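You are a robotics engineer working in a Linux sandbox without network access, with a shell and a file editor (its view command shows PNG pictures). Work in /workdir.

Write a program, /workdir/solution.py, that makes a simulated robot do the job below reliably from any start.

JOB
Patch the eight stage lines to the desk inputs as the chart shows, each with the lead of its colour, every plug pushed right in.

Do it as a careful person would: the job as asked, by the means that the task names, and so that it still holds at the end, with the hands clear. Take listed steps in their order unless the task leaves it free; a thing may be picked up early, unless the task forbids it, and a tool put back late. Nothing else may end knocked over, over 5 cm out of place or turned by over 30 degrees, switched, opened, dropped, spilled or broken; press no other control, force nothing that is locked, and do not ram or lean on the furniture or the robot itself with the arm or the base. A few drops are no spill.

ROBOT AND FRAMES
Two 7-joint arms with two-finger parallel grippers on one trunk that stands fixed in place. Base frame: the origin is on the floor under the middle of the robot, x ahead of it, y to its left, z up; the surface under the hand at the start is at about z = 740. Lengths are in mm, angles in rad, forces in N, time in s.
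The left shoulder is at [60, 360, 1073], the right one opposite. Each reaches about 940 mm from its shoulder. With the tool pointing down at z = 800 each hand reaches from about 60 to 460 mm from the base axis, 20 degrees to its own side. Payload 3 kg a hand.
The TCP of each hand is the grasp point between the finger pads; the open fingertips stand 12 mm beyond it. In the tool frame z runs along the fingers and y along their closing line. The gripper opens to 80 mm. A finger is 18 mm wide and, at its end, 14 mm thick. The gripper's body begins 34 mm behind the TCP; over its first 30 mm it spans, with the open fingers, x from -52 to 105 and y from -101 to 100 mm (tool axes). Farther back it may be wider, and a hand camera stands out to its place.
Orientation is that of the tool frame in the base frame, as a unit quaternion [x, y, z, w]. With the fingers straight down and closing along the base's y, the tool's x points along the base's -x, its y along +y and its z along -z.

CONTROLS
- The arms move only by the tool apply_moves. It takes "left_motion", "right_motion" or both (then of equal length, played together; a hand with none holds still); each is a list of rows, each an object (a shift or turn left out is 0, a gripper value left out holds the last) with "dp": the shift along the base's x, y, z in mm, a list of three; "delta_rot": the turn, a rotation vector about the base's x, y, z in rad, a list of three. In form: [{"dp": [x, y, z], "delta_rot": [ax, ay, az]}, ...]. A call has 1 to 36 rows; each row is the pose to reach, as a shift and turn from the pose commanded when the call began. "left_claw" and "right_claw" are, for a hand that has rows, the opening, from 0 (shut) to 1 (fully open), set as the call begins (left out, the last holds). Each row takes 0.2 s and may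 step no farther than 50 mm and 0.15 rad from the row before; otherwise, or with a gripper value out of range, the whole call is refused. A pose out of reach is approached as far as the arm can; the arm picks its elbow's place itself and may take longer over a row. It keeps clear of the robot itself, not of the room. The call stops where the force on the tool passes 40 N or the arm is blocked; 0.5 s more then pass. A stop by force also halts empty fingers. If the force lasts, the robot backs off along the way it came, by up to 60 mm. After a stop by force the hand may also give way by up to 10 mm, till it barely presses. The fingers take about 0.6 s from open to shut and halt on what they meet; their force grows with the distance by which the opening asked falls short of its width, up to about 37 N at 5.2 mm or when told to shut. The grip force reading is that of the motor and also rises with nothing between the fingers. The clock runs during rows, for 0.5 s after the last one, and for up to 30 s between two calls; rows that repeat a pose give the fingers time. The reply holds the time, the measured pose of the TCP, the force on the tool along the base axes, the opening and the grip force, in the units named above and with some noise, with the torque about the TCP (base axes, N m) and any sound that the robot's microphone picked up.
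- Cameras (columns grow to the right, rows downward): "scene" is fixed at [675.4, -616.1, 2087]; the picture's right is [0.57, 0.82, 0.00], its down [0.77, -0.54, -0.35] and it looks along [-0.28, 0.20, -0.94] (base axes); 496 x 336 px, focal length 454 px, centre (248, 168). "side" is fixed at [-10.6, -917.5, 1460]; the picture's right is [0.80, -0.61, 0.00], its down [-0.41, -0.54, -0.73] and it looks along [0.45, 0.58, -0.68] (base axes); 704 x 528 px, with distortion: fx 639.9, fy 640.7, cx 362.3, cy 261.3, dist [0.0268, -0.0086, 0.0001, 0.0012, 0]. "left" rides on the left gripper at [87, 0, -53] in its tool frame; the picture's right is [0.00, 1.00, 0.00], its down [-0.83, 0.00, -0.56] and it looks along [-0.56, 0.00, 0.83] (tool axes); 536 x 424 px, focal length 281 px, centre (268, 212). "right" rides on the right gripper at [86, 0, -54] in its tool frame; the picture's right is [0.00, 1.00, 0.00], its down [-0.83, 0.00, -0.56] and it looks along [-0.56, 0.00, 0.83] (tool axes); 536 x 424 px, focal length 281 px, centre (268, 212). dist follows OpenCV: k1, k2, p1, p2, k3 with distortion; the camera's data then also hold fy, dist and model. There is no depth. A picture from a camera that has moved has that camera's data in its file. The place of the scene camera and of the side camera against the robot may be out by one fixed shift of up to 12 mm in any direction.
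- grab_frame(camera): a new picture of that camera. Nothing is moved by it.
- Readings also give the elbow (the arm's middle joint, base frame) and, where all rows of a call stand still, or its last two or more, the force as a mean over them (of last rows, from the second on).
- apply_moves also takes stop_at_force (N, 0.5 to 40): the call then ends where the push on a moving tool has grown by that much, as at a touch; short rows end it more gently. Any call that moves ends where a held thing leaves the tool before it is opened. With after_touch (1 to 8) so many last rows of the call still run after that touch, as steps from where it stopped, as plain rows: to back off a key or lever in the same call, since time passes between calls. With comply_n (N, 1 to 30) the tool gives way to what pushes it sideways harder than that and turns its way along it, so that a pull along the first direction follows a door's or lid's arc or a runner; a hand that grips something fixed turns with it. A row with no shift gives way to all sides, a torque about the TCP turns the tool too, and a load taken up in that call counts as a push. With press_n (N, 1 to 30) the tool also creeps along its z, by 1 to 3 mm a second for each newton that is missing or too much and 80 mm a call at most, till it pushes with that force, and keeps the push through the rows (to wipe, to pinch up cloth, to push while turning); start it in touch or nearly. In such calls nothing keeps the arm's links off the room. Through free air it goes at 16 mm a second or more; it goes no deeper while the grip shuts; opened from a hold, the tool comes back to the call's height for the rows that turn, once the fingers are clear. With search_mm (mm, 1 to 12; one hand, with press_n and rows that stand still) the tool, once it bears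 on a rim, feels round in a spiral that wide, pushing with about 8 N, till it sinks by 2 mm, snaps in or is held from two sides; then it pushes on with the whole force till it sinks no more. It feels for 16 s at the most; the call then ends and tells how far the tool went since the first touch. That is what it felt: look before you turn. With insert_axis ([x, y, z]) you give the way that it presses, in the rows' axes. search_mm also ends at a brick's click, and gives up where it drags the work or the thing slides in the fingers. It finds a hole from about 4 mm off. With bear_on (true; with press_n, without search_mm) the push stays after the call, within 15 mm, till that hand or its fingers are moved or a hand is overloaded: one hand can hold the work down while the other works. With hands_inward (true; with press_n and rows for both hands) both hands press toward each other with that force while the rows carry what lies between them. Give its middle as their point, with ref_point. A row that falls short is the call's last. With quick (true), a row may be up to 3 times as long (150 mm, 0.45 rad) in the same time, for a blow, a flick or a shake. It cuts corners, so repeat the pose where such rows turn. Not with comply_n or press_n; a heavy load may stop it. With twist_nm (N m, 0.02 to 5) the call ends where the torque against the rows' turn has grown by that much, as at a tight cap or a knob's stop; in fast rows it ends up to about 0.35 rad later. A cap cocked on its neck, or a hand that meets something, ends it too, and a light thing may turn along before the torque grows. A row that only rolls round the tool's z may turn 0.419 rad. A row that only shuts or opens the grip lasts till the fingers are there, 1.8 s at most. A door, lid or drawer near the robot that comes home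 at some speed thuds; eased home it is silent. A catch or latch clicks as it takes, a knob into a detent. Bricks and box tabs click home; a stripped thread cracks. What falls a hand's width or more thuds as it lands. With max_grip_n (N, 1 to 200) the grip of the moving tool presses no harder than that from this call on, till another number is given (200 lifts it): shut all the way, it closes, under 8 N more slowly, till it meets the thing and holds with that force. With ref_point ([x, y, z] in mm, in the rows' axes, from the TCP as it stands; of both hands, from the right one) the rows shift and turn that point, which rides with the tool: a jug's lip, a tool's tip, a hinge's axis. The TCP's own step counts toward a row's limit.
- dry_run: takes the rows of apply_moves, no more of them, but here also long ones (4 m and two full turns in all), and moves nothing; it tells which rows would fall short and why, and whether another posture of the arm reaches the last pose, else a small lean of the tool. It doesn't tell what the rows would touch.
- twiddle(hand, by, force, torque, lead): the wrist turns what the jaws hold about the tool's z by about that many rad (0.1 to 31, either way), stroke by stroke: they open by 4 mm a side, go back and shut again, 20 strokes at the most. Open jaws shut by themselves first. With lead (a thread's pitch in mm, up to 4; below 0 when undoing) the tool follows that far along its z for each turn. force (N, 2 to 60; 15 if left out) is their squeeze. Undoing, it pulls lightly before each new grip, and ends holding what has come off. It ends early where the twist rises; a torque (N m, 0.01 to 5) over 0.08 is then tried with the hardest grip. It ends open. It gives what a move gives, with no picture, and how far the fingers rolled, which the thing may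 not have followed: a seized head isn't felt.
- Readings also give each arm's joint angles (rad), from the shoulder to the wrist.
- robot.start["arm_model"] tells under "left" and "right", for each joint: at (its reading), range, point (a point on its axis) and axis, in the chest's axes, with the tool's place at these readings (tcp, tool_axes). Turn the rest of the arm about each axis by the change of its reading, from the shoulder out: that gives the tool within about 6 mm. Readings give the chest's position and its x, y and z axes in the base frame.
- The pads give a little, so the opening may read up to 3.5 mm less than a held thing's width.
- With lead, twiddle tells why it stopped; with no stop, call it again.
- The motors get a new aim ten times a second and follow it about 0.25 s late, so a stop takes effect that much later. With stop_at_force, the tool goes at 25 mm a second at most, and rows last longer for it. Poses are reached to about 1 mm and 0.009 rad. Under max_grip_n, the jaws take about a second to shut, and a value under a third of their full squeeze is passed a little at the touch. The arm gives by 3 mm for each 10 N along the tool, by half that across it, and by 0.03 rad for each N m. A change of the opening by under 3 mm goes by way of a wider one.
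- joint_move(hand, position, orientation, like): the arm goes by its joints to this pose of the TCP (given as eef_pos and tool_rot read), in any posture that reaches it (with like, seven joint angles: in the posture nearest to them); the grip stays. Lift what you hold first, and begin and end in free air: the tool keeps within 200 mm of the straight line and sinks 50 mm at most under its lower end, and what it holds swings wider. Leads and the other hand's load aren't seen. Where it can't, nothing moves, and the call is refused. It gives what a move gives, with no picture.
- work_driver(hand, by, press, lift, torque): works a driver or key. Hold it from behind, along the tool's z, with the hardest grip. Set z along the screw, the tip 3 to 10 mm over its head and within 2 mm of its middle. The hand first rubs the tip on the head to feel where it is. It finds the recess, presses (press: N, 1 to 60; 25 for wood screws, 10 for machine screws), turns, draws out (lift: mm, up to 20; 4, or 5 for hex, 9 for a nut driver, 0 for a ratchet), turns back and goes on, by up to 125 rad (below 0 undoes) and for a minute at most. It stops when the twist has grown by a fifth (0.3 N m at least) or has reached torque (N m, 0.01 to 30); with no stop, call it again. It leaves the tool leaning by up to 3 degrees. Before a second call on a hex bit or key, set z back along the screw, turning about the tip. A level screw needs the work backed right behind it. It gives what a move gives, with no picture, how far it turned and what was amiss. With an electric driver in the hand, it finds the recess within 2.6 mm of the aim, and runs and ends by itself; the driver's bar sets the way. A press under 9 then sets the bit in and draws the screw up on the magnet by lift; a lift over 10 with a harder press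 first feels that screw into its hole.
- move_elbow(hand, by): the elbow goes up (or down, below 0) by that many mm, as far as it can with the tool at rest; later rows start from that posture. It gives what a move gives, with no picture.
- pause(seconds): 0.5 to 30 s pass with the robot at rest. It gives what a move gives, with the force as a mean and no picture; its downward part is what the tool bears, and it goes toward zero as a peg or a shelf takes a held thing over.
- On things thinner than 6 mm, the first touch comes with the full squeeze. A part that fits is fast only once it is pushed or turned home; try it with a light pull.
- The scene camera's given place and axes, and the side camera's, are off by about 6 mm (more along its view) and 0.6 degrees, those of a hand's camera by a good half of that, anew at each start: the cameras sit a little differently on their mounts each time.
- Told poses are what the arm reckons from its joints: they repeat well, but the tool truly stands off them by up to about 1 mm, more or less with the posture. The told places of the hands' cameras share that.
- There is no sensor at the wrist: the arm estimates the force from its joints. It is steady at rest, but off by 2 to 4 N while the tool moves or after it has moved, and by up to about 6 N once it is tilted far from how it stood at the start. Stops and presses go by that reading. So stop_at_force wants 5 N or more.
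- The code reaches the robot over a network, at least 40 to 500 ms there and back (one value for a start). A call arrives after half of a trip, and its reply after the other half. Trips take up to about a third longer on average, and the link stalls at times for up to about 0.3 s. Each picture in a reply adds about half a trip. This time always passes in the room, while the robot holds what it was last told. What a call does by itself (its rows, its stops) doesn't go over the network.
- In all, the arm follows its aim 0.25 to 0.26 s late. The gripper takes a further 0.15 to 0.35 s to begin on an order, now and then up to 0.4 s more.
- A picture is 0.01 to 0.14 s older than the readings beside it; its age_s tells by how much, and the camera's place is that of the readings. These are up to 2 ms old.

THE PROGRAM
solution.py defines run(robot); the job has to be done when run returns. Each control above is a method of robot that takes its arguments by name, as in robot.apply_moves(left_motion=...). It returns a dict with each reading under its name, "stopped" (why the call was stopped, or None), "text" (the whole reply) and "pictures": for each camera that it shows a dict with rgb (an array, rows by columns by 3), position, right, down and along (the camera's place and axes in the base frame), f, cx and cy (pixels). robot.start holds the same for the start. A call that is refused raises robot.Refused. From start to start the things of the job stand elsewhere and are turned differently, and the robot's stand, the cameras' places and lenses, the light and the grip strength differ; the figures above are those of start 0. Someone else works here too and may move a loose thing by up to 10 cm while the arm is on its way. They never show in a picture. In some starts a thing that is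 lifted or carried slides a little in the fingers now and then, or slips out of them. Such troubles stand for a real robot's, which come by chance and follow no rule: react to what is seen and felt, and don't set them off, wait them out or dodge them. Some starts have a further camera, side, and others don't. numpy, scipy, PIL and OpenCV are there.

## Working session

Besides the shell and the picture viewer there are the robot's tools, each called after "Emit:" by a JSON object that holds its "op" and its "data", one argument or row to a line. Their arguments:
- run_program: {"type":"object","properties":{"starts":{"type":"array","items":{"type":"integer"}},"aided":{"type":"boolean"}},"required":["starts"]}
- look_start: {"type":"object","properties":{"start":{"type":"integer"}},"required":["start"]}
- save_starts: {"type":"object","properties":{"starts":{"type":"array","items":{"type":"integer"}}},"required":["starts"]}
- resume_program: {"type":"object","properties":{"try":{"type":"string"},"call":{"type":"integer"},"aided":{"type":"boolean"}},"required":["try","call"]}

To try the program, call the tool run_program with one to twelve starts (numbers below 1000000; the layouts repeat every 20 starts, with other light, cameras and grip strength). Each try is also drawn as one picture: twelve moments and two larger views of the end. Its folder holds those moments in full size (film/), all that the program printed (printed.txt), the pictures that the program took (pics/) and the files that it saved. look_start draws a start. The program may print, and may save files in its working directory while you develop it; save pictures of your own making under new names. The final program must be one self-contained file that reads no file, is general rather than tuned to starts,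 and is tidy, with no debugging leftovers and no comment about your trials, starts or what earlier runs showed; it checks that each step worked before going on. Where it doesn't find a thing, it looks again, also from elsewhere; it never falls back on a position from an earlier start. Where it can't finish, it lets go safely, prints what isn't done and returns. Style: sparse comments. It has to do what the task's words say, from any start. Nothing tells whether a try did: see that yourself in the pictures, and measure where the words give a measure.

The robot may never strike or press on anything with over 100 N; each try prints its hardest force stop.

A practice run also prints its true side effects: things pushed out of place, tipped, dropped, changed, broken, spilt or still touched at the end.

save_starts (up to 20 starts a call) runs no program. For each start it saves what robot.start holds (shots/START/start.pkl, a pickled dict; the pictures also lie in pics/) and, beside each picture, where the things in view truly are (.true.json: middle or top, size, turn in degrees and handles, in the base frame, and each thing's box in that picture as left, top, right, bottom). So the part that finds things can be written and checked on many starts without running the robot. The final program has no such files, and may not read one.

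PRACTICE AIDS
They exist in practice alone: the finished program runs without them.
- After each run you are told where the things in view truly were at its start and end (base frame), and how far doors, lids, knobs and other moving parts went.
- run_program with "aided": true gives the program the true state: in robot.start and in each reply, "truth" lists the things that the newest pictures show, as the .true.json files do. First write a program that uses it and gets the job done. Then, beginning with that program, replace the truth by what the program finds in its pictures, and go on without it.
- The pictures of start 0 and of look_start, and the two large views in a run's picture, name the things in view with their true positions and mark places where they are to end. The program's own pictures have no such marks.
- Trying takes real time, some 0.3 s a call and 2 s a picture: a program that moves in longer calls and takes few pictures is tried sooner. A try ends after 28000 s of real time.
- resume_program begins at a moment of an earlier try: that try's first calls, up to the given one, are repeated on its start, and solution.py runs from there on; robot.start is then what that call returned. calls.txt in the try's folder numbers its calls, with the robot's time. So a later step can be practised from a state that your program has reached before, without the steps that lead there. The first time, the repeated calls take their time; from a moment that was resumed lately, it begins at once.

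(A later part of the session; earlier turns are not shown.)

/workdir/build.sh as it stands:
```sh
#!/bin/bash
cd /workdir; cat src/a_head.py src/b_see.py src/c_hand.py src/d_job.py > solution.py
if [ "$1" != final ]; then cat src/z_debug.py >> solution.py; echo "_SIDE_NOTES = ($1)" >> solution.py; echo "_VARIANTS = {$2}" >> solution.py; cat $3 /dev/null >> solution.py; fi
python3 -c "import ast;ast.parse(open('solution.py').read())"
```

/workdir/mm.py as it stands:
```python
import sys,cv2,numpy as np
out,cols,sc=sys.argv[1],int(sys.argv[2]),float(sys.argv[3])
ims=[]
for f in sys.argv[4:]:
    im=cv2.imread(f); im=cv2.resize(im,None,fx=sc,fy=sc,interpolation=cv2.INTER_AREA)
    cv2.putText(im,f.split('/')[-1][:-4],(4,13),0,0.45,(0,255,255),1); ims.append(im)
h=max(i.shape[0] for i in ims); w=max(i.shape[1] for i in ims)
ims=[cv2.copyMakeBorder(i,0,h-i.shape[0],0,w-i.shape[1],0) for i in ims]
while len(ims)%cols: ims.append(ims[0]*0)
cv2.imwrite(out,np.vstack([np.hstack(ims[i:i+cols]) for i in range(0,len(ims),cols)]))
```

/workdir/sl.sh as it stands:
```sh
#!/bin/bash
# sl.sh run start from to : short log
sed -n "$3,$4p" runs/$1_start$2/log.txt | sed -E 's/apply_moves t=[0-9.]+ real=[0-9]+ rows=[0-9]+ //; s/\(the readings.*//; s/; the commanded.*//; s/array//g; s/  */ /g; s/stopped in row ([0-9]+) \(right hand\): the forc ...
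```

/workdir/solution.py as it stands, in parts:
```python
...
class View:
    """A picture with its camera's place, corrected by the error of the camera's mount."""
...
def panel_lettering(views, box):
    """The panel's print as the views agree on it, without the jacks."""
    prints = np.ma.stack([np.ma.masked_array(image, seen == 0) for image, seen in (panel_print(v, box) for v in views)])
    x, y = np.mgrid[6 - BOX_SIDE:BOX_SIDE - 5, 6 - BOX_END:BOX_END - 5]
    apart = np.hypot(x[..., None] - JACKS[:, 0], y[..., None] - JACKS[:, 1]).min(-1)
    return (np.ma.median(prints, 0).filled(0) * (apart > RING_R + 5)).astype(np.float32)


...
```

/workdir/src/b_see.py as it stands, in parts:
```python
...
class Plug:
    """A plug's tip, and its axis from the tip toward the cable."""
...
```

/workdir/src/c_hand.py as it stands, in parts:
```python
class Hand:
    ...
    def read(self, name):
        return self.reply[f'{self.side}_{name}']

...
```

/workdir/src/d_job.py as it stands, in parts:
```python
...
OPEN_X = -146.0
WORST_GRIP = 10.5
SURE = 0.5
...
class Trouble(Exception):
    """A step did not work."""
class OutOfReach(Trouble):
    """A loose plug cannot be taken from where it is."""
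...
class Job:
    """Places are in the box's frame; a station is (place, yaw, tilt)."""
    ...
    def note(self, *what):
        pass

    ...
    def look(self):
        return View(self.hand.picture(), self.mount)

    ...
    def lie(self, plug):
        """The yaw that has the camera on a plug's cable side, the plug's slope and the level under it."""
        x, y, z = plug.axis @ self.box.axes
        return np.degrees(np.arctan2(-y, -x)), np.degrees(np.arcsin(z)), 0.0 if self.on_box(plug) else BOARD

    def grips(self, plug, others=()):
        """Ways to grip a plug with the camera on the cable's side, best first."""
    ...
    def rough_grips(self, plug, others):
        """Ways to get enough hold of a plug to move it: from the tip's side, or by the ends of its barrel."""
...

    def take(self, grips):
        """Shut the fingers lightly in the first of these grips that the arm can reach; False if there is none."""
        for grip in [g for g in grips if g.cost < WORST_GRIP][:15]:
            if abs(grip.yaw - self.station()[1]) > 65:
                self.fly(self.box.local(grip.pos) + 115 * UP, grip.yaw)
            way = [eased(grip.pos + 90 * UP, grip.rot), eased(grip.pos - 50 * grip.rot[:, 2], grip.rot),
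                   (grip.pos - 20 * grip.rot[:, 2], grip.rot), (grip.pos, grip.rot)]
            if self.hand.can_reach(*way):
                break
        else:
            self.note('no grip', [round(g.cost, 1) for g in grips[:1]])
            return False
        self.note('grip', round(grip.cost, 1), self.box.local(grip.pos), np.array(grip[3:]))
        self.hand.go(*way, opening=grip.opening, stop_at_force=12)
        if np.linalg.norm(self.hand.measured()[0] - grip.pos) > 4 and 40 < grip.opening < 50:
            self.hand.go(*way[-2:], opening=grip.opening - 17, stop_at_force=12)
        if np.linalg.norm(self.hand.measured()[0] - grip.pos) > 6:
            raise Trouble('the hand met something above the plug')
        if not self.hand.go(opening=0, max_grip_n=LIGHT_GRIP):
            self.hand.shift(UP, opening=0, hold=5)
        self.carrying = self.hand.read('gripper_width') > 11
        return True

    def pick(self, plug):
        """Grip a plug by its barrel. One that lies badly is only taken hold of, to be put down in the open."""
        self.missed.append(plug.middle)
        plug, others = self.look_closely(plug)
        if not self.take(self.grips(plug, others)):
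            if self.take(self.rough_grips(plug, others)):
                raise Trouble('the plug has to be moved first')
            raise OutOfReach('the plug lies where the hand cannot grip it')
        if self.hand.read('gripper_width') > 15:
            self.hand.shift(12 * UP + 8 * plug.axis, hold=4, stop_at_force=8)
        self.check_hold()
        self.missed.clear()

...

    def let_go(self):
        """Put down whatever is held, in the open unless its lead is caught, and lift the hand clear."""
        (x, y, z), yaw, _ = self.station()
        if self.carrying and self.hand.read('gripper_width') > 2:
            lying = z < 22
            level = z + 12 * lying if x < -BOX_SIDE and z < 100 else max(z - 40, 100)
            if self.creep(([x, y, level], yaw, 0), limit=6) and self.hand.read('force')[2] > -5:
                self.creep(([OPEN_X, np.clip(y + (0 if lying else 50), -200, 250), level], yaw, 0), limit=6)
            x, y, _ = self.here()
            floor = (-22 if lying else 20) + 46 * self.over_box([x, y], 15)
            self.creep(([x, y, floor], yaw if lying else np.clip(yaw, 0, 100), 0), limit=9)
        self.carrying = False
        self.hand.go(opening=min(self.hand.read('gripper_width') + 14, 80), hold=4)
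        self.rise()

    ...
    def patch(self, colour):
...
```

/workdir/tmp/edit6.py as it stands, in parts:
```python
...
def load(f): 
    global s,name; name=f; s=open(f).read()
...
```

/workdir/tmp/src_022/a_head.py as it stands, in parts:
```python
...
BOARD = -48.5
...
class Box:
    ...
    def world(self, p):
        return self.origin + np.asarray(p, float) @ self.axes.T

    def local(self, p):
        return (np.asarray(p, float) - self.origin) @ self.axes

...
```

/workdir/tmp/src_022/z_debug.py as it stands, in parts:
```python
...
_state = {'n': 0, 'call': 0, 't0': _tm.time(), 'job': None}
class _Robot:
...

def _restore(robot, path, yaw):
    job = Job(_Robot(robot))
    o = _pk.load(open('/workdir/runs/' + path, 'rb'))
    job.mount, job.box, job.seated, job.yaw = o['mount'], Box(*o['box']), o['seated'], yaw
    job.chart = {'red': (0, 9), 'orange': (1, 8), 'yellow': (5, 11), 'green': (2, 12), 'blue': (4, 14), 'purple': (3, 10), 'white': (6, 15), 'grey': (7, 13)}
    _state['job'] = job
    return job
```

```bash
cd /workdir; sed -n 1,40p t22.py; cat > t28.py <<'EOF'
import sys,pickle,glob,time
exec(''.join(open(f'/workdir/src/{n}.py').read() for n in ('a_head','b_see','c_hand','d_job')))
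np.set_printoptions(precision=1,suppress=True,linewidth=200)
def mk(o):
    j=Job.__new__(Job); j.box=j.desk=Box(*o['box']); j.seated=o['seated']; j.mount=o['mount']; return j
def show(j,p):
    t=time.time(); g=j.grips(p); t1=time.time()-t; r=j.rough_grips(p,[]); t2=time.time()-t-t1
    print(j.box.local(p.middle),np.round(j.lie(p)),'normal %.1f'%g[0].cost,np.round(g[0][3:]),'rough',[(round(x.cost,1),np.round(x[3:]).tolist(),j.box.local(x.pos).round().tolist()) for x in r[:1]],'%.1f %.1f s'%(t1,t2))
for f in sorted(glob.glob('runs/02[012]_start*/n*_pick.pkl')):
    o=pickle.load(open(f,'rb'))
    n=int(f.split('/n')[-1][:3])
    if o['plugs'] and glob.glob(f.split('/n')[0]+'/n%03d_TROUBLE.pkl'%(n+1)):
        print(f[5:],end=' '); show(mk(o),Plug(*o['plugs'][0]))
o=pickle.load(open('runs/022_start55/n177_pick.pkl','rb')); j=mk(o)
for hd in (90,65,40,-65,-90,115,150,180,-140):
  for gap in (0,10,20):
    ax=-np.array([np.cos(np.radians(hd)),np.sin(np.radians(hd)),0])
    xs=[ax[0]*s+r for s,r in ((0,3),(30,7),(64,7),(85,3))]
    tip=np.array([-74-gap-max(xs),0,BOARD+7]); show(j,Plug(j.box.world(tip),j.box.axes@ax))
EOF
python3 t28.py
```

```text
import sys,pickle,glob,os,time,numpy as np
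from multiprocessing import Pool
os.makedirs('/workdir/tmp/mock',exist_ok=True); os.chdir('/workdir/tmp/mock')
exec(open('/workdir/solution.py').read())
CH={'red': (0, 9), 'orange': (1, 8), 'yellow': (5, 11), 'green': (2, 12), 'blue': (4, 14), 'purple': (3, 10), 'white': (6, 15), 'grey': (7, 13)}
def mk(o):
    j=Job.__new__(Job); j.mount=o['mount']; j.box=j.desk=Box(*o['box']); j.seated=o['seated']; j.missed=[]; j.chart=CH; return j
def d(j,ps): return [(tuple(int(v) for v in j.box.local(p.middle)),round(np.degrees(np.arctan2(-p.axis[1],-p.axis[0]))),round(p.score,2))+((round(float(barrel_colour(j.v,p)[1]),2),) if p.colour=='grey' else ()) for p in ps]
def one(a):
    f,c=a
    o=pickle.load(open(f,'rb')); j=mk(o); v=j.v=View(o['pictures']['right'],o['mount'])
    p=j.box.local(o['pose'][0]); t=time.time()
    if 'partner' in f: new=j.plugs_about(v,c,(p[0]-35,p[1]-110),300,slopes=(.05,.4,.8),count=8)
    else: new=j.plugs_about(v,c,j.box.local(np.mean([Plug(*x).middle for x in o['plugs']],0))[:2] if o['plugs'] else (p[0]-40,p[1]),240)
    return f"{f[14:-4]} {c} {time.time()-t:.1f}s old {d(j,[Plug(*x) for x in o['plugs']])} new {d(j,new)}"
if __name__=='__main__':
    jobs=[]
    for r in sys.argv[1:]:
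        c=None
        for l in open(f'/workdir/runs/{r}/log.txt'):
            if l.startswith('=====') and 'insp' not in l: c=l.split()[1]
            w=l.split(' ')[0]
            if w.endswith(('_lead','_partner')) and c in os.environ.get('C',c): jobs.append((f'/workdir/runs/{r}/{w}.pkl',c))
    with Pool(2) as P:
        for l in P.imap(one,jobs): print(l)
020_start41/n007_pick.pkl [-177.3  -83.1  -40.5] [-156.   15.  -48.] normal 14.0 [219. -11.  46.] rough [(np.float64(2.6), [24.0, 25.0, 26.0], [-170.0, -80.0, -33.0])] 0.1 0.1 s
020_start41/n015_pick.pkl [-101.3  -23.5  -41.5] [112.   0. -48.] normal 19.3 [112.   0.  26.] rough [(3.0, [22.0, 0.0, 52.0], [-106.0, -22.0, -27.0])] 0.1 0.1 s
020_start41/n030_pick.pkl [-102.    75.9  -41.4] [103.   0. -48.] normal 16.6 [103.   0.  21.] rough [(2.0, [13.0, 0.0, 52.0], [-103.0, 79.0, -27.0])] 0.1 0.1 s
020_start41/n036_pick.pkl [-101.6   12.4  -41.4] [ 70.   1. -48.] normal 15.1 [70.  1. 18.] rough [(3.0, [160.0, 0.0, 52.0], [-104.0, 17.0, -28.0])] 0.1 0.1 s
020_start41/n040_pick.pkl [-101.6   12.4  -41.5] [ 70.   1. -48.] normal 14.8 [70.  1. 18.] rough [(3.0, [160.0, 0.0, 52.0], [-104.0, 17.0, -28.0])] 0.1 0.1 s
020_start41/n069_pick.pkl [-141.7  170.4  -41.5] [-70.  -0. -48.] normal 0.0 [-70.  -0.  42.] rough [(0.6, [-70.0, 0.0, 26.0], [-139.0, 163.0, -36.0])] 0.0 0.1 s
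020_start41/n073_pick.pkl [-146.2  167.3  -41.3] [-92.  -1. -48.] normal 1.7 [-77.  -1.  46.] rough [(2.0, [-2.0, 0.0, 52.0], [-146.0, 164.0, -28.0])] 0.1 0.1 s
020_start41/n077_pick.pkl [-173.4  157.6  -41.4] [-82.  -0. -48.] normal 0.6 [-82.  -0.  42.] rough [(1.4, [98.0, 0.0, 26.0], [-175.0, 162.0, -37.0])] 0.1 0.1 s
020_start41/n081_pick.pkl [-146.3  167.2  -41.5] [-92.  -0. -48.] normal 1.7 [-77.  -0.  46.] rough [(2.0, [-2.0, 0.0, 52.0], [-146.0, 164.0, -28.0])] 0.1 0.1 s
020_start41/n085_pick.pkl [-173.6  157.5  -41.5] [-83.  -0. -48.] normal 0.6 [-83.  -0.  42.] rough [(1.4, [97.0, 0.0, 26.0], [-173.0, 149.0, -37.0])] 0.1 0.1 s
020_start41/n184_pick.pkl [-101.1   11.9  -41.7] [ 69.   1. -48.] normal 28.5 [69.  1. 18.] rough [(np.float64(3.1), [-6.0, 0.0, 52.0], [-100.0, 15.0, -28.0])] 0.3 0.3 s
020_start41/n188_pick.pkl [-101.1   11.8  -41.5] [ 70.   0. -48.] normal 27.6 [70.  0. 18.] rough [(3.1, [-5.0, 0.0, 52.0], [-100.0, 15.0, -28.0])] 0.3 0.3 s
020_start41/n272_pick.pkl [-101.5   12.1  -41.2] [ 71.   1. -48.] normal 27.1 [ 71. -11.  18.] rough [(3.0, [-19.0, 0.0, 52.0], [-104.0, 16.0, -28.0])] 0.3 0.4 s
020_start41/n276_pick.pkl [-101.4   12.   -41.3] [ 71.   1. -48.] normal 28.2 [ 71. -11.  18.] rough [(3.0, [-19.0, 0.0, 52.0], [-104.0, 16.0, -28.0])] 0.3 0.4 s
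020_start42/n007_pick.pkl [-100.8   62.5  -31.1] [104.  17. -48.] normal 8.8 [104.  23.  18.] rough [(2.0, [14.0, 0.0, 52.0], [-101.0, 65.0, -19.0])] 0.1 0.1 s
020_start45/n084_pick.pkl [-98.5 260.4 -37.8] [136.   8. -48.] normal 0.0 [136.   8.  42.] rough [(0.6, [136.0, 0.0, 26.0], [-104.0, 266.0, -34.0])] 0.0 0.2 s
021_start50/n007_pick.pkl [-175.5  -44.7  -39.1] [-179.   17.  -48.] normal 9.5 [151.   5.  46.] rough [(1.5, [1.0, 12.0, 26.0], [-170.0, -45.0, -33.0])] 0.1 0.1 s
022_start52/n040_pick.pkl [-169.2  342.2  -38.6] [-91.   8. -48.] normal 0.0 [-91.   8.  42.] rough [(0.6, [-91.0, 0.0, 26.0], [-169.0, 334.0, -35.0])] 0.0 0.1 s
022_start52/n095_pick.pkl [-131.5  210.1  -40.6] [110.   1. -48.] normal 0.0 [110.   1.  42.] rough [(0.6, [110.0, 0.0, 26.0], [-134.0, 218.0, -36.0])] 0.0 0.2 s
022_start52/n152_pick.pkl [   0.1 -233.9  -41.2] [ 90.  -1. -48.] normal 0.0 [90. -1. 42.] rough [(0.6, [90.0, 0.0, 26.0], [0.0, -226.0, -36.0])] 0.0 0.2 s
022_start52/n156_pick.pkl [   0.  -234.   -41.2] [ 90.  -1. -48.] normal 0.0 [90. -1. 42.] rough [(0.6, [90.0, 0.0, 26.0], [0.0, -226.0, -36.0])] 0.0 0.2 s
022_start52/n160_pick.pkl [  38.2 -234.2  -41.4] [ 89.   0. -48.] normal 0.0 [89.  0. 42.] rough [(0.6, [89.0, 0.0, 26.0], [38.0, -226.0, -36.0])] 0.0 0.2 s
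022_start52/n164_pick.pkl [  38.2 -233.9  -41.4] [ 89.  -0. -48.] normal 0.0 [89. -0. 42.] rough [(0.6, [89.0, 0.0, 26.0], [38.0, -226.0, -36.0])] 0.0 0.2 s
022_start52/n206_pick.pkl [   0.2 -234.   -41.2] [ 90.  -1. -48.] normal 0.0 [90. -1. 42.] rough [(0.6, [90.0, 0.0, 26.0], [0.0, -226.0, -36.0])] 0.0 0.2 s
022_start52/n210_pick.pkl [  37.9 -234.1  -40.8] [ 90.  -1. -48.] normal 0.0 [90. -1. 42.] rough [(0.6, [90.0, 0.0, 26.0], [38.0, -226.0, -36.0])] 0.0 0.2 s
022_start52/n214_pick.pkl [  -0.  -233.9  -41. ] [ 90.  -1. -48.] normal 0.0 [90. -1. 42.] rough [(0.6, [90.0, 0.0, 26.0], [0.0, -226.0, -36.0])] 0.0 0.2 s
022_start52/n218_pick.pkl [  38.  -234.1  -41.3] [ 89.   0. -48.] normal 0.0 [89.  0. 42.] rough [(0.6, [89.0, 0.0, 26.0], [38.0, -226.0, -36.0])] 0.0 0.2 s
022_start55/n039_pick.pkl [-104.5  -13.6  -27.9] [109.  21. -48.] normal 6.0 [109.  27.  21.] rough [(2.0, [19.0, 0.0, 52.0], [-105.0, -11.0, -16.0])] 0.2 0.2 s
022_start55/n043_pick.pkl [-106.4  -32.4  -37. ] [ 89.   9. -48.] normal 4.8 [89.  9. 21.] rough [(2.0, [-1.0, 0.0, 52.0], [-106.0, -29.0, -25.0])] 0.2 0.2 s
022_start55/n048_pick.pkl [-104.2  -17.5  -41.2] [ 63.   2. -48.] normal 8.9 [ 33. -10.  46.] rough [(3.1, [168.0, 0.0, 52.0], [-103.0, -15.0, -28.0])] 0.2 0.2 s
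022_start55/n052_pick.pkl [-100.2  -14.6  -41. ] [ 66.  -1. -48.] normal 15.7 [66. -1. 18.] rough [(3.1, [-9.0, 0.0, 52.0], [-99.0, -12.0, -28.0])] 0.2 0.2 s
022_start55/n075_pick.pkl [  77.6 -234.2  -41.4] [ 90.   1. -48.] normal 0.0 [90.  1. 42.] rough [(0.6, [90.0, 0.0, 26.0], [78.0, -226.0, -36.0])] 0.0 0.1 s
022_start55/n090_pick.pkl [ -6.4 373.6 -40.9] [-153.    0.  -48.] normal 2.7 [177.   0.  46.] rough [(0.6, [27.0, 0.0, 26.0], [-14.0, 370.0, -36.0])] 0.1 0.1 s
022_start55/n094_pick.pkl [ 69.6 358.7 -41.3] [-132.    1.  -48.] normal 2.9 [-102.    1.   46.] rough [(0.6, [48.0, 0.0, 26.0], [64.0, 353.0, -36.0])] 0.1 0.1 s
022_start55/n106_pick.pkl [-87.  -33.7  -8.7] [137.  50. -48.] normal 15.7 [167.  18.  46.] rough [(np.float64(15.9), [17.0, 0.0, 52.0], [-93.0, -38.0, 2.0])] 0.2 0.2 s
022_start55/n177_pick.pkl [-94.8   9.  -40.1] [ 70.   1. -48.] normal 30.2 [70.  1. 18.] rough [(3.1, [-5.0, 0.0, 52.0], [-94.0, 12.0, -28.0])] 0.3 0.4 s
022_start55/n181_pick.pkl [-94.6   9.4 -40.7] [ 68.   2. -48.] normal 31.0 [68.  2. 18.] rough [(3.1, [-7.0, 0.0, 52.0], [-93.0, 12.0, -28.0])] 0.3 0.4 s
022_start55/n230_pick.pkl [-92.6  12.3 -40.5] [-111.    4.  -48.] normal 35.7 [-111.    4.   18.] rough [(3.1, [-6.0, 0.0, 52.0], [-94.0, 10.0, -28.0])] 0.3 0.4 s
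022_start55/n268_pick.pkl [-102.    39.2  -39.2] [ 60.   7. -48.] normal 5.6 [30. -5. 46.] rough [(3.1, [165.0, 0.0, 52.0], [-101.0, 42.0, -27.0])] 0.4 0.4 s
022_start55/n272_pick.pkl [-99.2  37.9 -40.6] [ 64.   0. -48.] normal 13.2 [ 34. -12.  46.] rough [(3.1, [-11.0, 0.0, 52.0], [-98.0, 41.0, -28.0])] 0.3 0.4 s
022_start57/n007_pick.pkl [-133.6   33.7  -32. ] [122.  16. -48.] normal 0.4 [122.  16.  42.] rough [(0.6, [122.0, 0.0, 26.0], [-138.0, 40.0, -30.0])] 0.1 0.1 s
[-81.  -50.  -41.5] [ 90.   0. -48.] normal 46.8 [90.  0. 18.] rough [(np.float64(3.8), [0.0, 0.0, 52.0], [-88.0, -47.0, -28.0])] 0.3 0.4 s
[-91.  -50.  -41.5] [ 90.   0. -48.] normal 37.2 [90.  0. 26.] rough [(np.float64(2.0), [0.0, 0.0, 52.0], [-91.0, -47.0, -28.0])] 0.3 0.4 s
[-101.   -50.   -41.5] [ 90.   0. -48.] normal 33.8 [90.  0. 18.] rough [(np.float64(2.0), [0.0, 0.0, 52.0], [-101.0, -47.0, -28.0])] 0.3 0.4 s
[-98.1 -45.3 -41.5] [ 65.   0. -48.] normal 35.0 [ 65. -12.  18.] rough [(np.float64(3.1), [-10.0, 0.0, 52.0], [-97.0, -43.0, -28.0])] 0.3 0.4 s
[-108.1  -45.3  -41.5] [ 65.   0. -48.] normal 11.3 [35.  0. 46.] rough [(np.float64(3.0), [-25.0, 0.0, 52.0], [-110.0, -41.0, -28.0])] 0.3 0.4 s
[-118.1  -45.3  -41.5] [ 65.   0. -48.] normal 4.0 [35.  0. 46.] rough [(np.float64(2.0), [-25.0, 0.0, 52.0], [-117.0, -43.0, -28.0])] 0.3 0.4 s
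[-115.3  -32.1  -41.5] [ 40.   0. -48.] normal 1.9 [40.  0. 42.] rough [(np.float64(4.1), [-35.0, 0.0, 52.0], [-116.0, -27.0, -28.0])] 0.3 0.4 s
[-125.3  -32.1  -41.5] [ 40.   0. -48.] normal 2.5 [40.  0. 42.] rough [(np.float64(2.5), [130.0, 0.0, 52.0], [-123.0, -30.0, -28.0])] 0.3 0.4 s
[-135.3  -32.1  -41.5] [ 40.   0. -48.] normal 2.7 [10.  6. 46.] rough [(np.float64(2.5), [40.0, 0.0, 26.0], [-129.0, -27.0, -33.0])] 0.3 0.3 s
[-98.1  45.3 -41.5] [-65.   0. -48.] normal 29.3 [-65. -12.  18.] rough [(np.float64(3.1), [10.0, 0.0, 52.0], [-97.0, 43.0, -28.0])] 0.3 0.4 s
[-108.1   45.3  -41.5] [-65.   0. -48.] normal 9.6 [-35. -12.  46.] rough [(np.float64(3.0), [25.0, 0.0, 52.0], [-110.0, 41.0, -28.0])] 0.3 0.4 s
[-118.1   45.3  -41.5] [-65.   0. -48.] normal 4.6 [-35.   0.  46.] rough [(np.float64(2.0), [25.0, 0.0, 52.0], [-117.0, 43.0, -28.0])] 0.3 0.4 s
[-81.   50.  -41.5] [-90.   0. -48.] normal 46.8 [-90.   0.  18.] rough [(np.float64(3.8), [0.0, 0.0, 52.0], [-88.0, 47.0, -28.0])] 0.3 0.4 s
[-91.   50.  -41.5] [-90.   0. -48.] normal 37.2 [-90.   0.  26.] rough [(np.float64(2.0), [0.0, 0.0, 52.0], [-91.0, 47.0, -28.0])] 0.3 0.4 s
[-101.    50.   -41.5] [-90.   0. -48.] normal 30.2 [-90.   0.  18.] rough [(np.float64(2.0), [0.0, 0.0, 52.0], [-101.0, 47.0, -28.0])] 0.3 0.4 s
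[-91.8 -45.3 -41.5] [115.   0. -48.] normal 39.9 [115.   0.  21.] rough [(np.float64(4.1), [10.0, 0.0, 52.0], [-97.0, -44.0, -28.0])] 0.3 0.4 s
[-101.8  -45.3  -41.5] [115.   0. -48.] normal 33.9 [115.   6.  21.] rough [(np.float64(3.1), [10.0, 0.0, 52.0], [-103.0, -43.0, -28.0])] 0.3 0.4 s
[-111.8  -45.3  -41.5] [115.   0. -48.] normal 17.0 [145.   6.  46.] rough [(np.float64(2.0), [25.0, 0.0, 52.0], [-113.0, -43.0, -28.0])] 0.3 0.4 s
[-107.3  -25.   -41.5] [150.   0. -48.] normal 16.4 [180.   0.  46.] rough [(np.float64(3.9), [-30.0, 0.0, 26.0], [-114.0, -21.0, -33.0])] 0.3 0.4 s
[-117.3  -25.   -41.5] [150.   0. -48.] normal 12.0 [150.   0.  42.] rough [(np.float64(2.5), [-30.0, 0.0, 26.0], [-124.0, -21.0, -33.0])] 0.3 0.4 s
[-127.3  -25.   -41.5] [150.   0. -48.] normal 3.1 [150.   6.  42.] rough [(np.float64(2.5), [-30.0, 0.0, 26.0], [-123.0, -28.0, -33.0])] 0.3 0.4 s
[-112.     0.   -41.5] [180.   0. -48.] normal 5.4 [195.   6.  46.] rough [(np.float64(2.3), [0.0, -12.0, 26.0], [-109.0, 0.0, -34.0])] 0.3 0.4 s
[-122.    -0.   -41.5] [180.   0. -48.] normal 4.3 [195.   6.  46.] rough [(0.6, [0.0, 0.0, 26.0], [-130.0, -0.0, -36.0])] 0.3 0.4 s
[-132.     0.   -41.5] [180.   0. -48.] normal 3.8 [150.   6.  46.] rough [(0.6, [0.0, 0.0, 26.0], [-140.0, 0.0, -36.0])] 0.3 0.3 s
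[-103.8   32.1  -41.5] [-140.    0.  -48.] normal 14.9 [190.   0.  46.] rough [(np.float64(4.1), [-20.0, 0.0, 52.0], [-106.0, 30.0, -28.0])] 0.3 0.4 s
[-113.8   32.1  -41.5] [-140.    0.  -48.] normal 16.2 [190.   0.  46.] rough [(np.float64(2.5), [40.0, 0.0, 26.0], [-120.0, 27.0, -33.0])] 0.3 0.4 s
[-123.8   32.1  -41.5] [-140.    0.  -48.] normal 10.3 [-125.    6.   46.] rough [(np.float64(2.0), [-50.0, 0.0, 52.0], [-126.0, 30.0, -28.0])] 0.3 0.4 s
```

```bash
cd /workdir; python3 - <<'EOF'
import re,glob
out=[]
for f in sorted(glob.glob('runs/019*/log.txt')+glob.glob('runs/02[012]_start*/log.txt')):
    L=open(f).read().split('\n')
    for i,l in enumerate(L):
        if l.startswith('grip '):
            c=float(l.split()[1])
            t=[x for x in L[i+1:i+12] if 'TROUBLE' in x or x.startswith(('hanging','at wall'))]
            if c>1.9: out.append((c,f[5:16],l[:90],t[0][:70] if t else ''))
for o in sorted(out): print(*o[1:])
EOF
grep -n "n007_pick" -B8 -A12 runs/020_start42/log.txt | cut -c1-170; grep -n "n007_pick" -B8 -A4 runs/020_start41/log.txt | cut -c1-170;  grep -n "n015_pick" -B8 -A4 runs/020_start41/log.txt | cut -c1-170; sed -n 40,62p runs/020_start42/calls.txt | cut -c1-150
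```

```text
020_start45 grip 2.0 [-115.3   66.   -33.9] [110.2  -0.8  -4.    0.    3.   21. ] 0 at wall
021_start48 grip 2.0 [-119.1   48.1  -33.7] [106.9  -0.8  -4.    0.    3.2  26. ] 0 at wall
022_start52 grip 2.0 [-147.2  -23.5  -23.4] [164.7  19.8   8.  -15.    0.   46. ] 0 at wall
022_start55 grip 2.7 [ -0.6 376.6 -35.7] [176.9   0.2   0.  -30.    0.7  46. ] 0 n091_TROUBLE [] no plug between the fingers
020_start41 grip 2.8 [-142.2  -12.3  -33. ] [119.5   1.6   0.    0.    3.3  42. ] 0 at wall
022_start54 grip 2.9 [-181.8   58.4  -34. ] [172.4  13.5   0.  -30.    2.7  46. ] 0 at wall
022_start55 grip 2.9 [ 73.9 363.5 -35.6] [-102.1    0.7    0.    30.     1.1   46. ] 1 n095_TROUBLE [] the hand met something above the plug
020_start42 grip 3.6 [-112.7  -24.2  -33.1] [151.1  -0.6   0.   30.    2.8  46. ] 0 at wall
021_start49 grip 3.6 [-169.8  -24.1  -32.5] [159.1   4.6   4.  -15.    0.9  46. ] 0 at wall
022_start55 grip 4.8 [-108.3  -37.7  -29.1] [ 89.    8.7 -14.    0.    2.8  21. ] 0 n044_TROUBLE [] no plug between the fingers
020_start41 grip 4.9 [-147.1  172.   -34. ] [-89.6  -0.3   4.    0.    3.1  21. ] 1 hanging
021_start50 grip 5.6 [-107.9  -30.5  -32.5] [149.5   4.6  -4.   30.    3.9  46. ] 0 at wall
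022_start55 grip 5.6 [-106.    33.8  -32.4] [ 29.8  -5.3  -4.  -30.    1.6  46. ] 0 n269_TROUBLE [] no plug between the fingers
022_start55 grip 6.0 [-105.9  -17.3  -19.7] [108.9  27.3 -21.    0.    2.5  21. ] 1 n040_TROUBLE [] no plug between the fingers
020_start46 grip 7.0 [-111.    61.8  -31.7] [107.7   5.2  -8.    0.    5.2  21. ] 0 at wall
022_start55 grip 8.9 [-108.8  -23.6  -31.9] [ 32.9 -10.   -4.  -30.    4.7  46. ] 0 n049_TROUBLE [] no plug between the fingers
48-    #45 joint_move t=87.8 real=180 rows=0 p=[ -69.9 -100.2  279.8] F=[-0.2, -0.7, -2.4] w=20.2 q=[-0.3, -0.7, 0.1, 2.7, 0.0, 1.1, -0.2]
49-    #46 apply_moves t=89.3 real=181 rows=4 p=[-90.5  -8.2 169.9] F=[1.4, -2.1, 0.7] w=80.0 q=[-0.2, -0.3, 0.3, 2.6, 0.1, 1.2, -0.0]
50-    box 1.0 0.89 [0.2 0.1 0. ] 0.03
51-n005_partner [('white', array([-102.,   62.,  -27.]), 'hd', 103, 'sl', 20, 0.62)]
52-    #48 apply_moves t=91.8 real=186 rows=6 p=[-101.1   56.6  170.4] F=[1.0, -2.6, -0.6] w=41.9 q=[0.1, -0.7, 0.2, 3.0, 0.2, 0.7, -0.4]
53-    #49 apply_moves t=95.4 real=188 rows=2 p=[-100.9   56.5   95.1] F=[2.4, -1.6, -0.1] w=41.9 q=[0.1, -0.3, 0.3, 3.0, 0.2, 0.5, -0.4]
54-n006_side []
55-    #51 apply_moves t=98.5 real=192 rows=12 p=[-101.6   56.9   94.9] F=[0.2, -0.8, 0.4] w=41.9 q=[0.2, -0.3, 0.2, 3.0, -0.2, 0.5, -1.3]
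56:n007_pick [('white', array([-101.,   63.,  -31.]), 'hd', 104, 'sl', 17, 0.63)]
57-no grip Grip(cost=np.float64(10.540767911918111), pos=array([ 360.5, -263.8,  771.7]), rot=array([[ 0.2, -1. ,  0.1],
58-       [-1. , -0.2, -0.1],
59-       [ 0.1, -0.1, -1. ]]), yaw=np.float64(103.75867862879124), tilt=np.float64(5.323088944042304), roll=-4, skew=0, back=0, opening=21)
60-n008_TROUBLE [] the plug lies where the hand cannot grip it
61-    #54 apply_moves t=101.5 real=197 rows=5 p=[-101.5   56.8   95. ] F=[0.2, -0.7, 0.1] w=25.9 q=[0.2, -0.3, 0.2, 3.0, -0.2, 0.5, -1.3]
62-    #55 apply_moves t=105.1 real=201 rows=2 p=[-101.2   56.8  170.4] F=[-0.4, -0.5, -0.2] w=25.9 q=[0.2, -0.6, 0.2, 2.9, -0.1, 0.8, -1.4]
63-PULL 8
64-    #56 apply_moves t=107.2 real=203 rows=4 p=[ -27.7 -118.1  170.3] F=[0.2, -1.7, -1.6] w=25.9 q=[-0.0, -0.4, -0.2, 2.7, -0.1, 0.8, -1.7]
65-    #57 apply_moves t=111.5 real=207 rows=2 p=[ -28.  -118.2   80.2] F=[2.0, 0.2, -0.7] w=25.9 q=[0.0, -0.1, -0.2, 2.8, -0.0, 0.4, -1.8]
66-    #58 apply_moves t=114.0 real=209 rows=2 p=[ -28.1 -118.6   31.1] F=[1.8, 0.1, -0.4] w=25.9 q=[0.0, 0.1, -0.2, 2.8, 0.1, 0.3, -1.8]
67-    #59 apply_moves t=115.2 real=212 rows=1 p=[ -28.2 -118.6   31.1] F=[1.4, 0.4, -0.1] w=13.1 q=[0.0, 0.1, -0.2, 2.8, 0.1, 0.3, -1.8]
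68-    #60 apply_moves t=119.7 real=221 rows=16 p=[ -27.8 -118.5   82.7] F=[2.1, -0.5, -1.7] w=13.0 q=[0.0, -0.1, -0.3, 2.8, -0.1, 0.4, -1.7] heard: pop
48-    #45 joint_move t=99.3 real=170 rows=0 p=[ -70.6 -100.   279.6] F=[1.9, 0.3, -2.1] w=19.9 q=[0.1, -0.7, 0.0, 2.7, 0.0, 1.1, 0.1]
49-    #46 apply_moves t=100.9 real=172 rows=4 p=[-90.3  -9.1 170.1] F=[0.9, 1.6, -1.7] w=79.7 q=[0.2, -0.2, 0.2, 2.6, 0.2, 1.2, 0.2]
50-    box 1.0 0.89 [ 0.8 -0.2  0. ] -0.07
51-n005_partner [('white', array([-175.,  -80.,  -26.]), 'hd', -153, 'sl', 23, 0.61)]
52-    #48 apply_moves t=104.6 real=176 rows=9 p=[-168.7  -75.7  170.1] F=[0.3, 2.6, -1.6] w=41.8 q=[0.0, -0.8, 0.4, 3.0, 0.2, 1.1, 1.0]
53-    #49 apply_moves t=108.3 real=180 rows=2 p=[-168.2  -76.1   96.5] F=[-0.1, 2.3, -1.0] w=41.8 q=[-0.1, -0.4, 0.4, 3.0, 0.1, 0.9, 1.0]
54-n006_side []
55-    #51 apply_moves t=112.0 real=183 rows=12 p=[-167.9  -76.5   96.1] F=[-1.0, 2.2, -2.7] w=41.8 q=[-0.4, -0.6, 0.8, 3.0, 0.5, 1.0, 2.1]
56:n007_pick [('white', array([-177.,  -83.,  -40.]), 'hd', -156, 'sl', 15, 0.6)]
57-no grip Grip(cost=np.float64(13.961757428351994), pos=array([ 289.6, -299.2,  765.6]), rot=array([[ 0.8,  0.6, -0.1],
58-       [ 0.6, -0.8, -0.2],
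59-       [-0.2,  0.1, -1. ]]), yaw=np.float64(218.71292181295632), tilt=np.float64(-11.38107890781372), roll=8, skew=15, back=np.float64(3.317409955148527), opening=46)
60-n008_TROUBLE [] the plug lies where the hand cannot grip it
100-    stands 8 0.4 1.5
101-    #84 apply_moves t=196.1 real=340 rows=3 p=[-89.9  -9.4 170.3] F=[-1.4, -0.4, -0.7] w=79.9 q=[-0.8, -0.5, 1.1, 2.6, 0.5, 1.4, -0.1]
102-    box 1.0 0.87 [ 0.6 -0.2  0. ] -0.08
103-n013_partner [('white', array([-101.,  -24.,  -39.]), 'hd', 112, 'sl', 6, 0.63)]
104-    #86 apply_moves t=199.2 real=345 rows=6 p=[-99.6 -28.8 170.2] F=[1.4, -0.7, -0.2] w=42.0 q=[-0.3, -0.8, 0.8, 2.9, 0.7, 0.9, -0.8]
105-    #87 apply_moves t=203.4 real=348 rows=2 p=[-100.   -28.7   83.8] F=[0.5, -0.6, -0.5] w=42.0 q=[-0.5, -0.4, 1.0, 2.9, 0.8, 0.6, -0.8]
106-n014_side []
107-    #89 apply_moves t=207.1 real=352 rows=12 p=[-99.7 -28.5  84. ] F=[-0.1, -0.3, -1.2] w=42.0 q=[-0.4, -0.4, 1.0, 3.0, 0.3, 0.5, -1.7]
108:n015_pick [('white', array([-101.,  -24.,  -41.]), 'hd', 112, 'sl', 0, 0.63)]
109-no grip Grip(cost=np.float64(19.34556875001005), pos=array([ 360.5, -250.3,  764.7]), rot=array([[ 0.4, -0.9,  0.1],
110-       [-0.9, -0.4,  0. ],
111-       [ 0. , -0.1, -1. ]]), yaw=np.float64(111.84777309100278), tilt=np.float64(0.13163219927847553), roll=-8, skew=0, back=np.float64(4.94734008965478), opening=26)
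112-n016_TROUBLE [] the plug lies where the hand cannot grip it
40 71.4 s apply_moves
41 72.7 s apply_moves
42 75.2 s apply_moves
43 79.7 s apply_moves
44 82.0 s apply_moves
45 87.8 s joint_move
46 89.3 s apply_moves
47 89.4 s grab_frame
48 91.8 s apply_moves
49 95.4 s apply_moves
50 95.5 s grab_frame
51 98.5 s apply_moves
52 98.5 s grab_frame
53 99.7 s grab_frame
54 101.5 s apply_moves
55 105.1 s apply_moves
56 107.2 s apply_moves
57 111.5 s apply_moves
58 114.0 s apply_moves
59 115.2 s apply_moves
60 119.7 s apply_moves
61 129.1 s apply_moves
62 130.2 s apply_moves
```

```bash
cd /workdir; cat > tmp/ed.py <<'EOF'
def load(f): 
    global s,name; name=f; s=open(f).read()
def save(): open(name,'w').write(s)
def rep(a,b):
    global s
    assert s.count(a)==1,(s.count(a),a)
    s=s.replace(a,b)
def cut(a,b,new):
    global s
    i=s.index(a); j=s.index(b,i); s=s[:i]+new+s[j:]
EOF
cat > tmp/edit7.py <<'EOF'
exec(open('tmp/ed.py').read())
load('src/d_job.py')
rep('''    def take(self, grips):''','''    def take(self, grips, worst):''')
rep("if g.cost < WORST_GRIP][:15]","if g.cost < worst][:15]")
rep('''        if not self.take(self.grips(plug, others)):
            if self.take(self.rough_grips(plug, others)):
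                raise Trouble('the plug has to be moved first')
            raise OutOfReach('the plug lies where the hand cannot grip it')
''','''        grips = self.grips(plug, others)
        if not self.take(grips, FAIR_GRIP):
            if self.take(self.rough_grips(plug, others), WORST_GRIP):
                heading = (self.lie(plug)[0] + 125) % 360 - 125
                self.note('rough', self.look(), [])
                self.let_go(np.clip(heading, -60, 110) - heading)
                raise Trouble('the plug had to be moved first')
            if not self.take(grips, WORST_GRIP):
                raise OutOfReach('the plug lies where the hand cannot grip it')
''')
rep("WORST_GRIP = 10.5","FAIR_GRIP, WORST_GRIP = 5.5, 10.5")
rep("    def let_go(self):","    def let_go(self, swing=0.0):")
rep("yaw if lying else np.clip(yaw, 0, 100), 0)","np.clip(yaw + swing, -95, 190) if lying else np.clip(yaw, 0, 100), 0)")
save()
load('src/z_debug.py')
cut("def _restore(","    return job",'''def _restore(robot, path):
    job = Job(_Robot(robot))
    o = _pk.load(open('/workdir/runs/' + path, 'rb'))
    job.mount, job.box, job.seated = o['mount'], Box(*o['box']), dict(o['seated'])
    job.desk = job.box
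    job.chart = {'red': (0, 9), 'orange': (1, 8), 'yellow': (5, 11), 'green': (2, 12), 'blue': (4, 14), 'purple': (3, 10), 'white': (6, 15), 'grey': (7, 13)}
    import glob
    views = [View(_pk.load(open(f, 'rb'))['pictures']['right'], job.mount) for f in sorted(glob.glob('/workdir/runs/' + path.split('/')[0] + '/n00*.pkl')) if 'held' not in f]
    job.lettering = panel_lettering(views, job.box)
    _state['job'] = job
''')
save()
EOF
python3 tmp/edit7.py; cat > tmp/res1.py <<'EOF'


def run(robot):
    global FAIR_GRIP
    job = _restore(robot, '020_start42/n005_partner.pkl')
    job.patch('white')
    job.note('end', job.look(), [])
EOF
./build.sh "" "" tmp/res1.py; tail -22 solution.py; ls runs/020_start42/n00*.pkl
```

```text
def _restore(robot, path):
    job = Job(_Robot(robot))
    o = _pk.load(open('/workdir/runs/' + path, 'rb'))
    job.mount, job.box, job.seated = o['mount'], Box(*o['box']), dict(o['seated'])
    job.desk = job.box
    job.chart = {'red': (0, 9), 'orange': (1, 8), 'yellow': (5, 11), 'green': (2, 12), 'blue': (4, 14), 'purple': (3, 10), 'white': (6, 15), 'grey': (7, 13)}
    import glob
    views = [View(_pk.load(open(f, 'rb'))['pictures']['right'], job.mount) for f in sorted(glob.glob('/workdir/runs/' + path.split('/')[0] + '/n00*.pkl')) if 'held' not in f]
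    job.lettering = panel_lettering(views, job.box)
    _state['job'] = job
    return job
_SIDE_NOTES = ()
_VARIANTS = {}


def run(robot):
    global FAIR_GRIP
    job = _restore(robot, '020_start42/n005_partner.pkl')
    job.patch('white')
    job.note('end', job.look(), [])
runs/020_start42/n001_lead.pkl
runs/020_start42/n002_side.pkl
runs/020_start42/n003_pick.pkl
runs/020_start42/n004_held.pkl
runs/020_start42/n005_partner.pkl
runs/020_start42/n006_side.pkl
runs/020_start42/n007_pick.pkl
runs/020_start42/n008_TROUBLE.pkl
runs/020_start42/n009_held.pkl
```

Emit:
{"op": "resume_program", "data": {
  "try": "020_start42",
  "call": 45
}}

```text
start 42: the program ran to its end; ended at 244 s after 69 calls; force stops 0; side effects: none; picture: runs/023_start42/film.png
truly, at the start (base frame, mm): red patch lead middle [323.0, -638.0, 752.0]; red plug middle [304.0, -541.0, 756.0], turned 0.0 degrees; red plug middle [342.0, -541.0, 756.0], turned -180.0 degrees; orange patch lead middle [478.0, -2.0, 752.0]; orange plug middle [460.0, -99.0, 756.0], turned -179.0 degrees; orange plug middle [498.0, -99.0, 756.0], turned -1.0 degrees; green patch lead middle [558.0, -637.0, 752.0]; green plug middle [538.0, -541.0, 756.0], turned -2.0 degrees; green plug middle [576.0, -541.0, 756.0], turned -1.0 degrees; purple patch lead middle [402.0, -638.0, 752.0]; purple plug middle [382.0, -541.0, 756.0], turned -180.0 degrees; purple plug middle [420.0, -541.0, 756.0], turned 0.0 degrees; blue patch lead middle [557.0, -2.0, 752.0]; blue plug middle [538.0, -99.0, 756.0], turned 0.0 degrees; blue plug middle [576.0, -99.0, 756.0], turned -180.0 degrees; yellow patch lead middle [322.0, -2.0, 752.0]
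truly, at the end (base frame, mm): red patch lead middle [323.0, -638.0, 752.0]; red plug middle [304.0, -541.0, 756.0], turned -6.0 degrees; red plug middle [342.0, -541.0, 756.0], turned -180.0 degrees; orange patch lead middle [478.0, -2.0, 752.0]; orange plug middle [460.0, -99.0, 756.0], turned 0.0 degrees; orange plug middle [498.0, -99.0, 756.0], turned 0.0 degrees; green patch lead middle [558.0, -637.0, 752.0]; green plug middle [538.0, -541.0, 756.0], turned -180.0 degrees; green plug middle [576.0, -541.0, 756.0], turned -180.0 degrees; purple patch lead middle [402.0, -638.0, 752.0]; purple plug middle [382.0, -541.0, 756.0], turned -180.0 degrees; purple plug middle [420.0, -541.0, 756.0], turned -2.0 degrees; blue patch lead middle [557.0, -2.0, 752.0]; blue plug middle [538.0, -99.0, 756.0], turned 0.0 degrees; blue plug middle [576.0, -99.0, 756.0], turned -178.0 degrees; yellow patch lead middle [322.0, -2.0, 752.0]
```

```bash
cd /workdir; W=200 ./sl.sh 023 42 1 100; python3 mm.py tmp/o.png 3 0.95 runs/023_start42/n*.jpg
```

```text
 #2 p=[-90.3 -7.9 170.1] F=[0.7, -1.8, 0.6] w=80.0
 box 1.0 0.89 [1. 1.1 0. ] 0.06
n001_partner [('white', ([-101., 62., -26.]), 'hd', 100, 'sl', 23, 0.63)]
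 #4 p=[-99.4 57.5 170. ] F=[1.6, -3.4, -1.5] w=41.9
 #5 p=[-100.1 57. 95.9] F=[1.2, 0.3, -0.7] w=41.9
n002_side []
 #7 p=[-99.5 57.5 95.5] F=[0.0, 0.0, -1.7] w=41.9
n003_pick [('white', ([-101., 63., -31.]), 'hd', 103, 'sl', 18, 0.63)]
no grip [np.float64(8.0)]
 #9 p=[-100.2 57. 170.4] F=[0.3, -0.9, -1.3] w=41.9
 #10 p=[-102. 65.5 169.9] F=[1.0, 0.3, -1.4] w=41.9
 #11 p=[-102.1 65.6 95.9] F=[0.5, 0.2, 0.1] w=41.9
 #12 dry every row is in reach
grip 2.0 [-101.8 65.4 -19. ] [13.4 0. 52. ]
 #13 p=[-101.9 65.3 -18.4] F=[-0.7, -0.1, 1.4] w=52.0
 #14 p=[-101.9 65. -19.4] F=[-0.1, 0.0, 0.9] w=0.0
n004_rough []
 #16 p=[-101.9 65. -19.3] F=[0.1, 0.0, 0.9] w=14.1
 #17 p=[-102.4 65.1 170. ] F=[1.0, -2.0, -1.7] w=14.1
n005_TROUBLE [] the plug had to be moved first
 #19 p=[-102.4 65.1 170. ] F=[0.7, -2.1, -0.9] w=28.0
 #20 p=[-102.4 65.1 170. ] F=[0.6, -2.1, -1.0] w=28.0
 #21 p=[-90.4 -9. 170.4] F=[1.2, -0.8, -1.9] w=80.0
 box 1.0 0.84 [0.1 0.1 0. ] 0.13
n006_partner [('white', ([-108., 78., -40.]), 'hd', 102, 'sl', 6, 0.64)]
 #23 p=[-108.5 73.8 170.4] F=[1.3, -0.5, -0.9] w=42.2
 #24 p=[-108.4 73.6 84.2] F=[1.4, 0.1, 1.2] w=42.2
n007_side []
 #26 p=[-108.6 73.7 84.1] F=[0.4, -0.6, -1.3] w=42.2
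n008_pick [('white', ([-109., 78., -38.]), 'hd', 101, 'sl', 8, 0.63)]
 #28 dry every row is in reach
grip 3.7 [-108.7 72.4 -31.5] [101.3 8.3 18. ]
 #29 p=[-108.6 72.8 -30.9] F=[1.5, -0.6, 0.5] w=18.2 stop4 F
 #30 p=[-108.6 72.8 -31. ] F=[1.5, -0.4, -0.1] w=13.1
 #31 p=[-108.4 72.5 -0.8] F=[2.0, -0.6, -2.2] w=13.1
 #32 p=[-112.7 58.7 26.8] F=[-0.8, 0.7, -2.6] w=2.1 stopped in row 1 (right hand): the held thing left the tool
n009_snag [] [-112.7 58.7 26.8]
n010_TROUBLE [] no plug between the fingers
 #35 p=[-112.4 59.2 26.5] F=[-0.2, -0.3, -1.6] w=0.0
 #36 p=[-145.8 108.5 26.5] F=[-0.5, -1.4, 0.2] w=0.0
 #37 p=[-145.9 109. 20. ] F=[0.2, -0.2, -1.9] w=0.0
 #38 p=[-145.9 109. 20.1] F=[0.7, -0.2, -2.3] w=14.1
 #39 p=[-146.3 108.7 169.4] F=[0.2, 0.1, -0.9] w=14.1
 #40 p=[-89.5 -8.7 169.5] F=[0.1, 0.0, -0.1] w=80.0
 box 1.0 0.84 [-0.1 0.2 0. ] 0.16
n011_partner [('white', ([-114., 55., -26.]), 'hd', 128, 'sl', 24, 0.62)]
 #42 p=[-109.9 50.9 169.7] F=[2.0, -2.3, -1.4] w=42.2
 #43 p=[-110.3 51.6 96. ] F=[-0.3, -1.5, -0.5] w=42.2
n012_side []
 #45 p=[-109.7 50.6 95.7] F=[2.0, -0.1, -0.5] w=42.2
n013_pick [('white', ([-113., 55., -25.]), 'hd', 127, 'sl', 24, 0.57)]
 #47 dry every row is in reach
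grip 1.5 [-111.3 51.8 -17. ] [127.2 24.5 26. ]
 #48 p=[-110.9 52.2 -17.2] F=[-1.3, -0.9, 0.3] w=26.2
 #49 p=[-110.8 52.1 -17.5] F=[-1.3, -1.6, 0.4] w=13.0
 #50 p=[-111.1 51.8 12.5] F=[0.4, 0.2, -1.4] w=13.0
 #51 p=[-135.1 -3.3 154.9] F=[2.4, 0.9, -2.2] w=13.0
 #52 p=[-134.8 -78.6 99.6] F=[0.5, 1.2, -3.4] w=13.0
 #53 p=[-130.9 -79.1 24.5] F=[-0.1, -1.0, -0.1] w=13.0
at wall
 #54 p=[-78.8 -78.7 46.7] F=[-1.9, 2.4, 0.8] w=13.1
upright
 #55 p=[-84.6 -78.7 45.8] F=[1.5, 0.1, -1.2] w=13.1
 #57 p=[27.8 -85.2 144.3] F=[0.4, -1.2, -1.5] w=13.1
 #58 p=[28.3 -85. 83.6] F=[1.8, -0.5, -1.9] w=13.1
n014_held [('white', '', 'hd', 0, 'sl', -86, 0.63)] [4.4 -0.4 59.3] -4.0
 box 1.0 0.61 [-1. 1. 0.] 0.05
 #60 p=[27.2 -84. 66. ] F=[1.0, -0.8, -0.8] w=13.1
 #61 p=[27.4 -83.9 48.4] F=[2.1, -0.9, 1.6] w=13.1
entered 11.1
 #62 p=[27.9 -84.1 29.3] F=[1.1, -2.3, 16.9] w=13.1 heard: snap
pushed True [2.8 -1.1 30.1] [1.1, -2.3, 16.9]
in G True
 #63 p=[26.8 -83.6 29. ] F=[2.5, -1.5, -1.0] w=20.0
 #64 p=[27.8 -86.3 60.2] F=[3.0, -1.7, -2.0] w=20.2 stop2 F
 #65 p=[27.4 -86.1 65.7] F=[2.0, -0.2, -0.8] w=20.2 stop1 F
n015_snag [] [27.4 -86.1 65.7] [2.0, -0.2, -0.8]
 #67 p=[27.9 -86.3 62.3] F=[0.2, -0.6, -1.2] w=20.2
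 #68 p=[28.1 -86.1 170. ] F=[0.3, -0.8, -3.9] w=20.2
n016_end []
```

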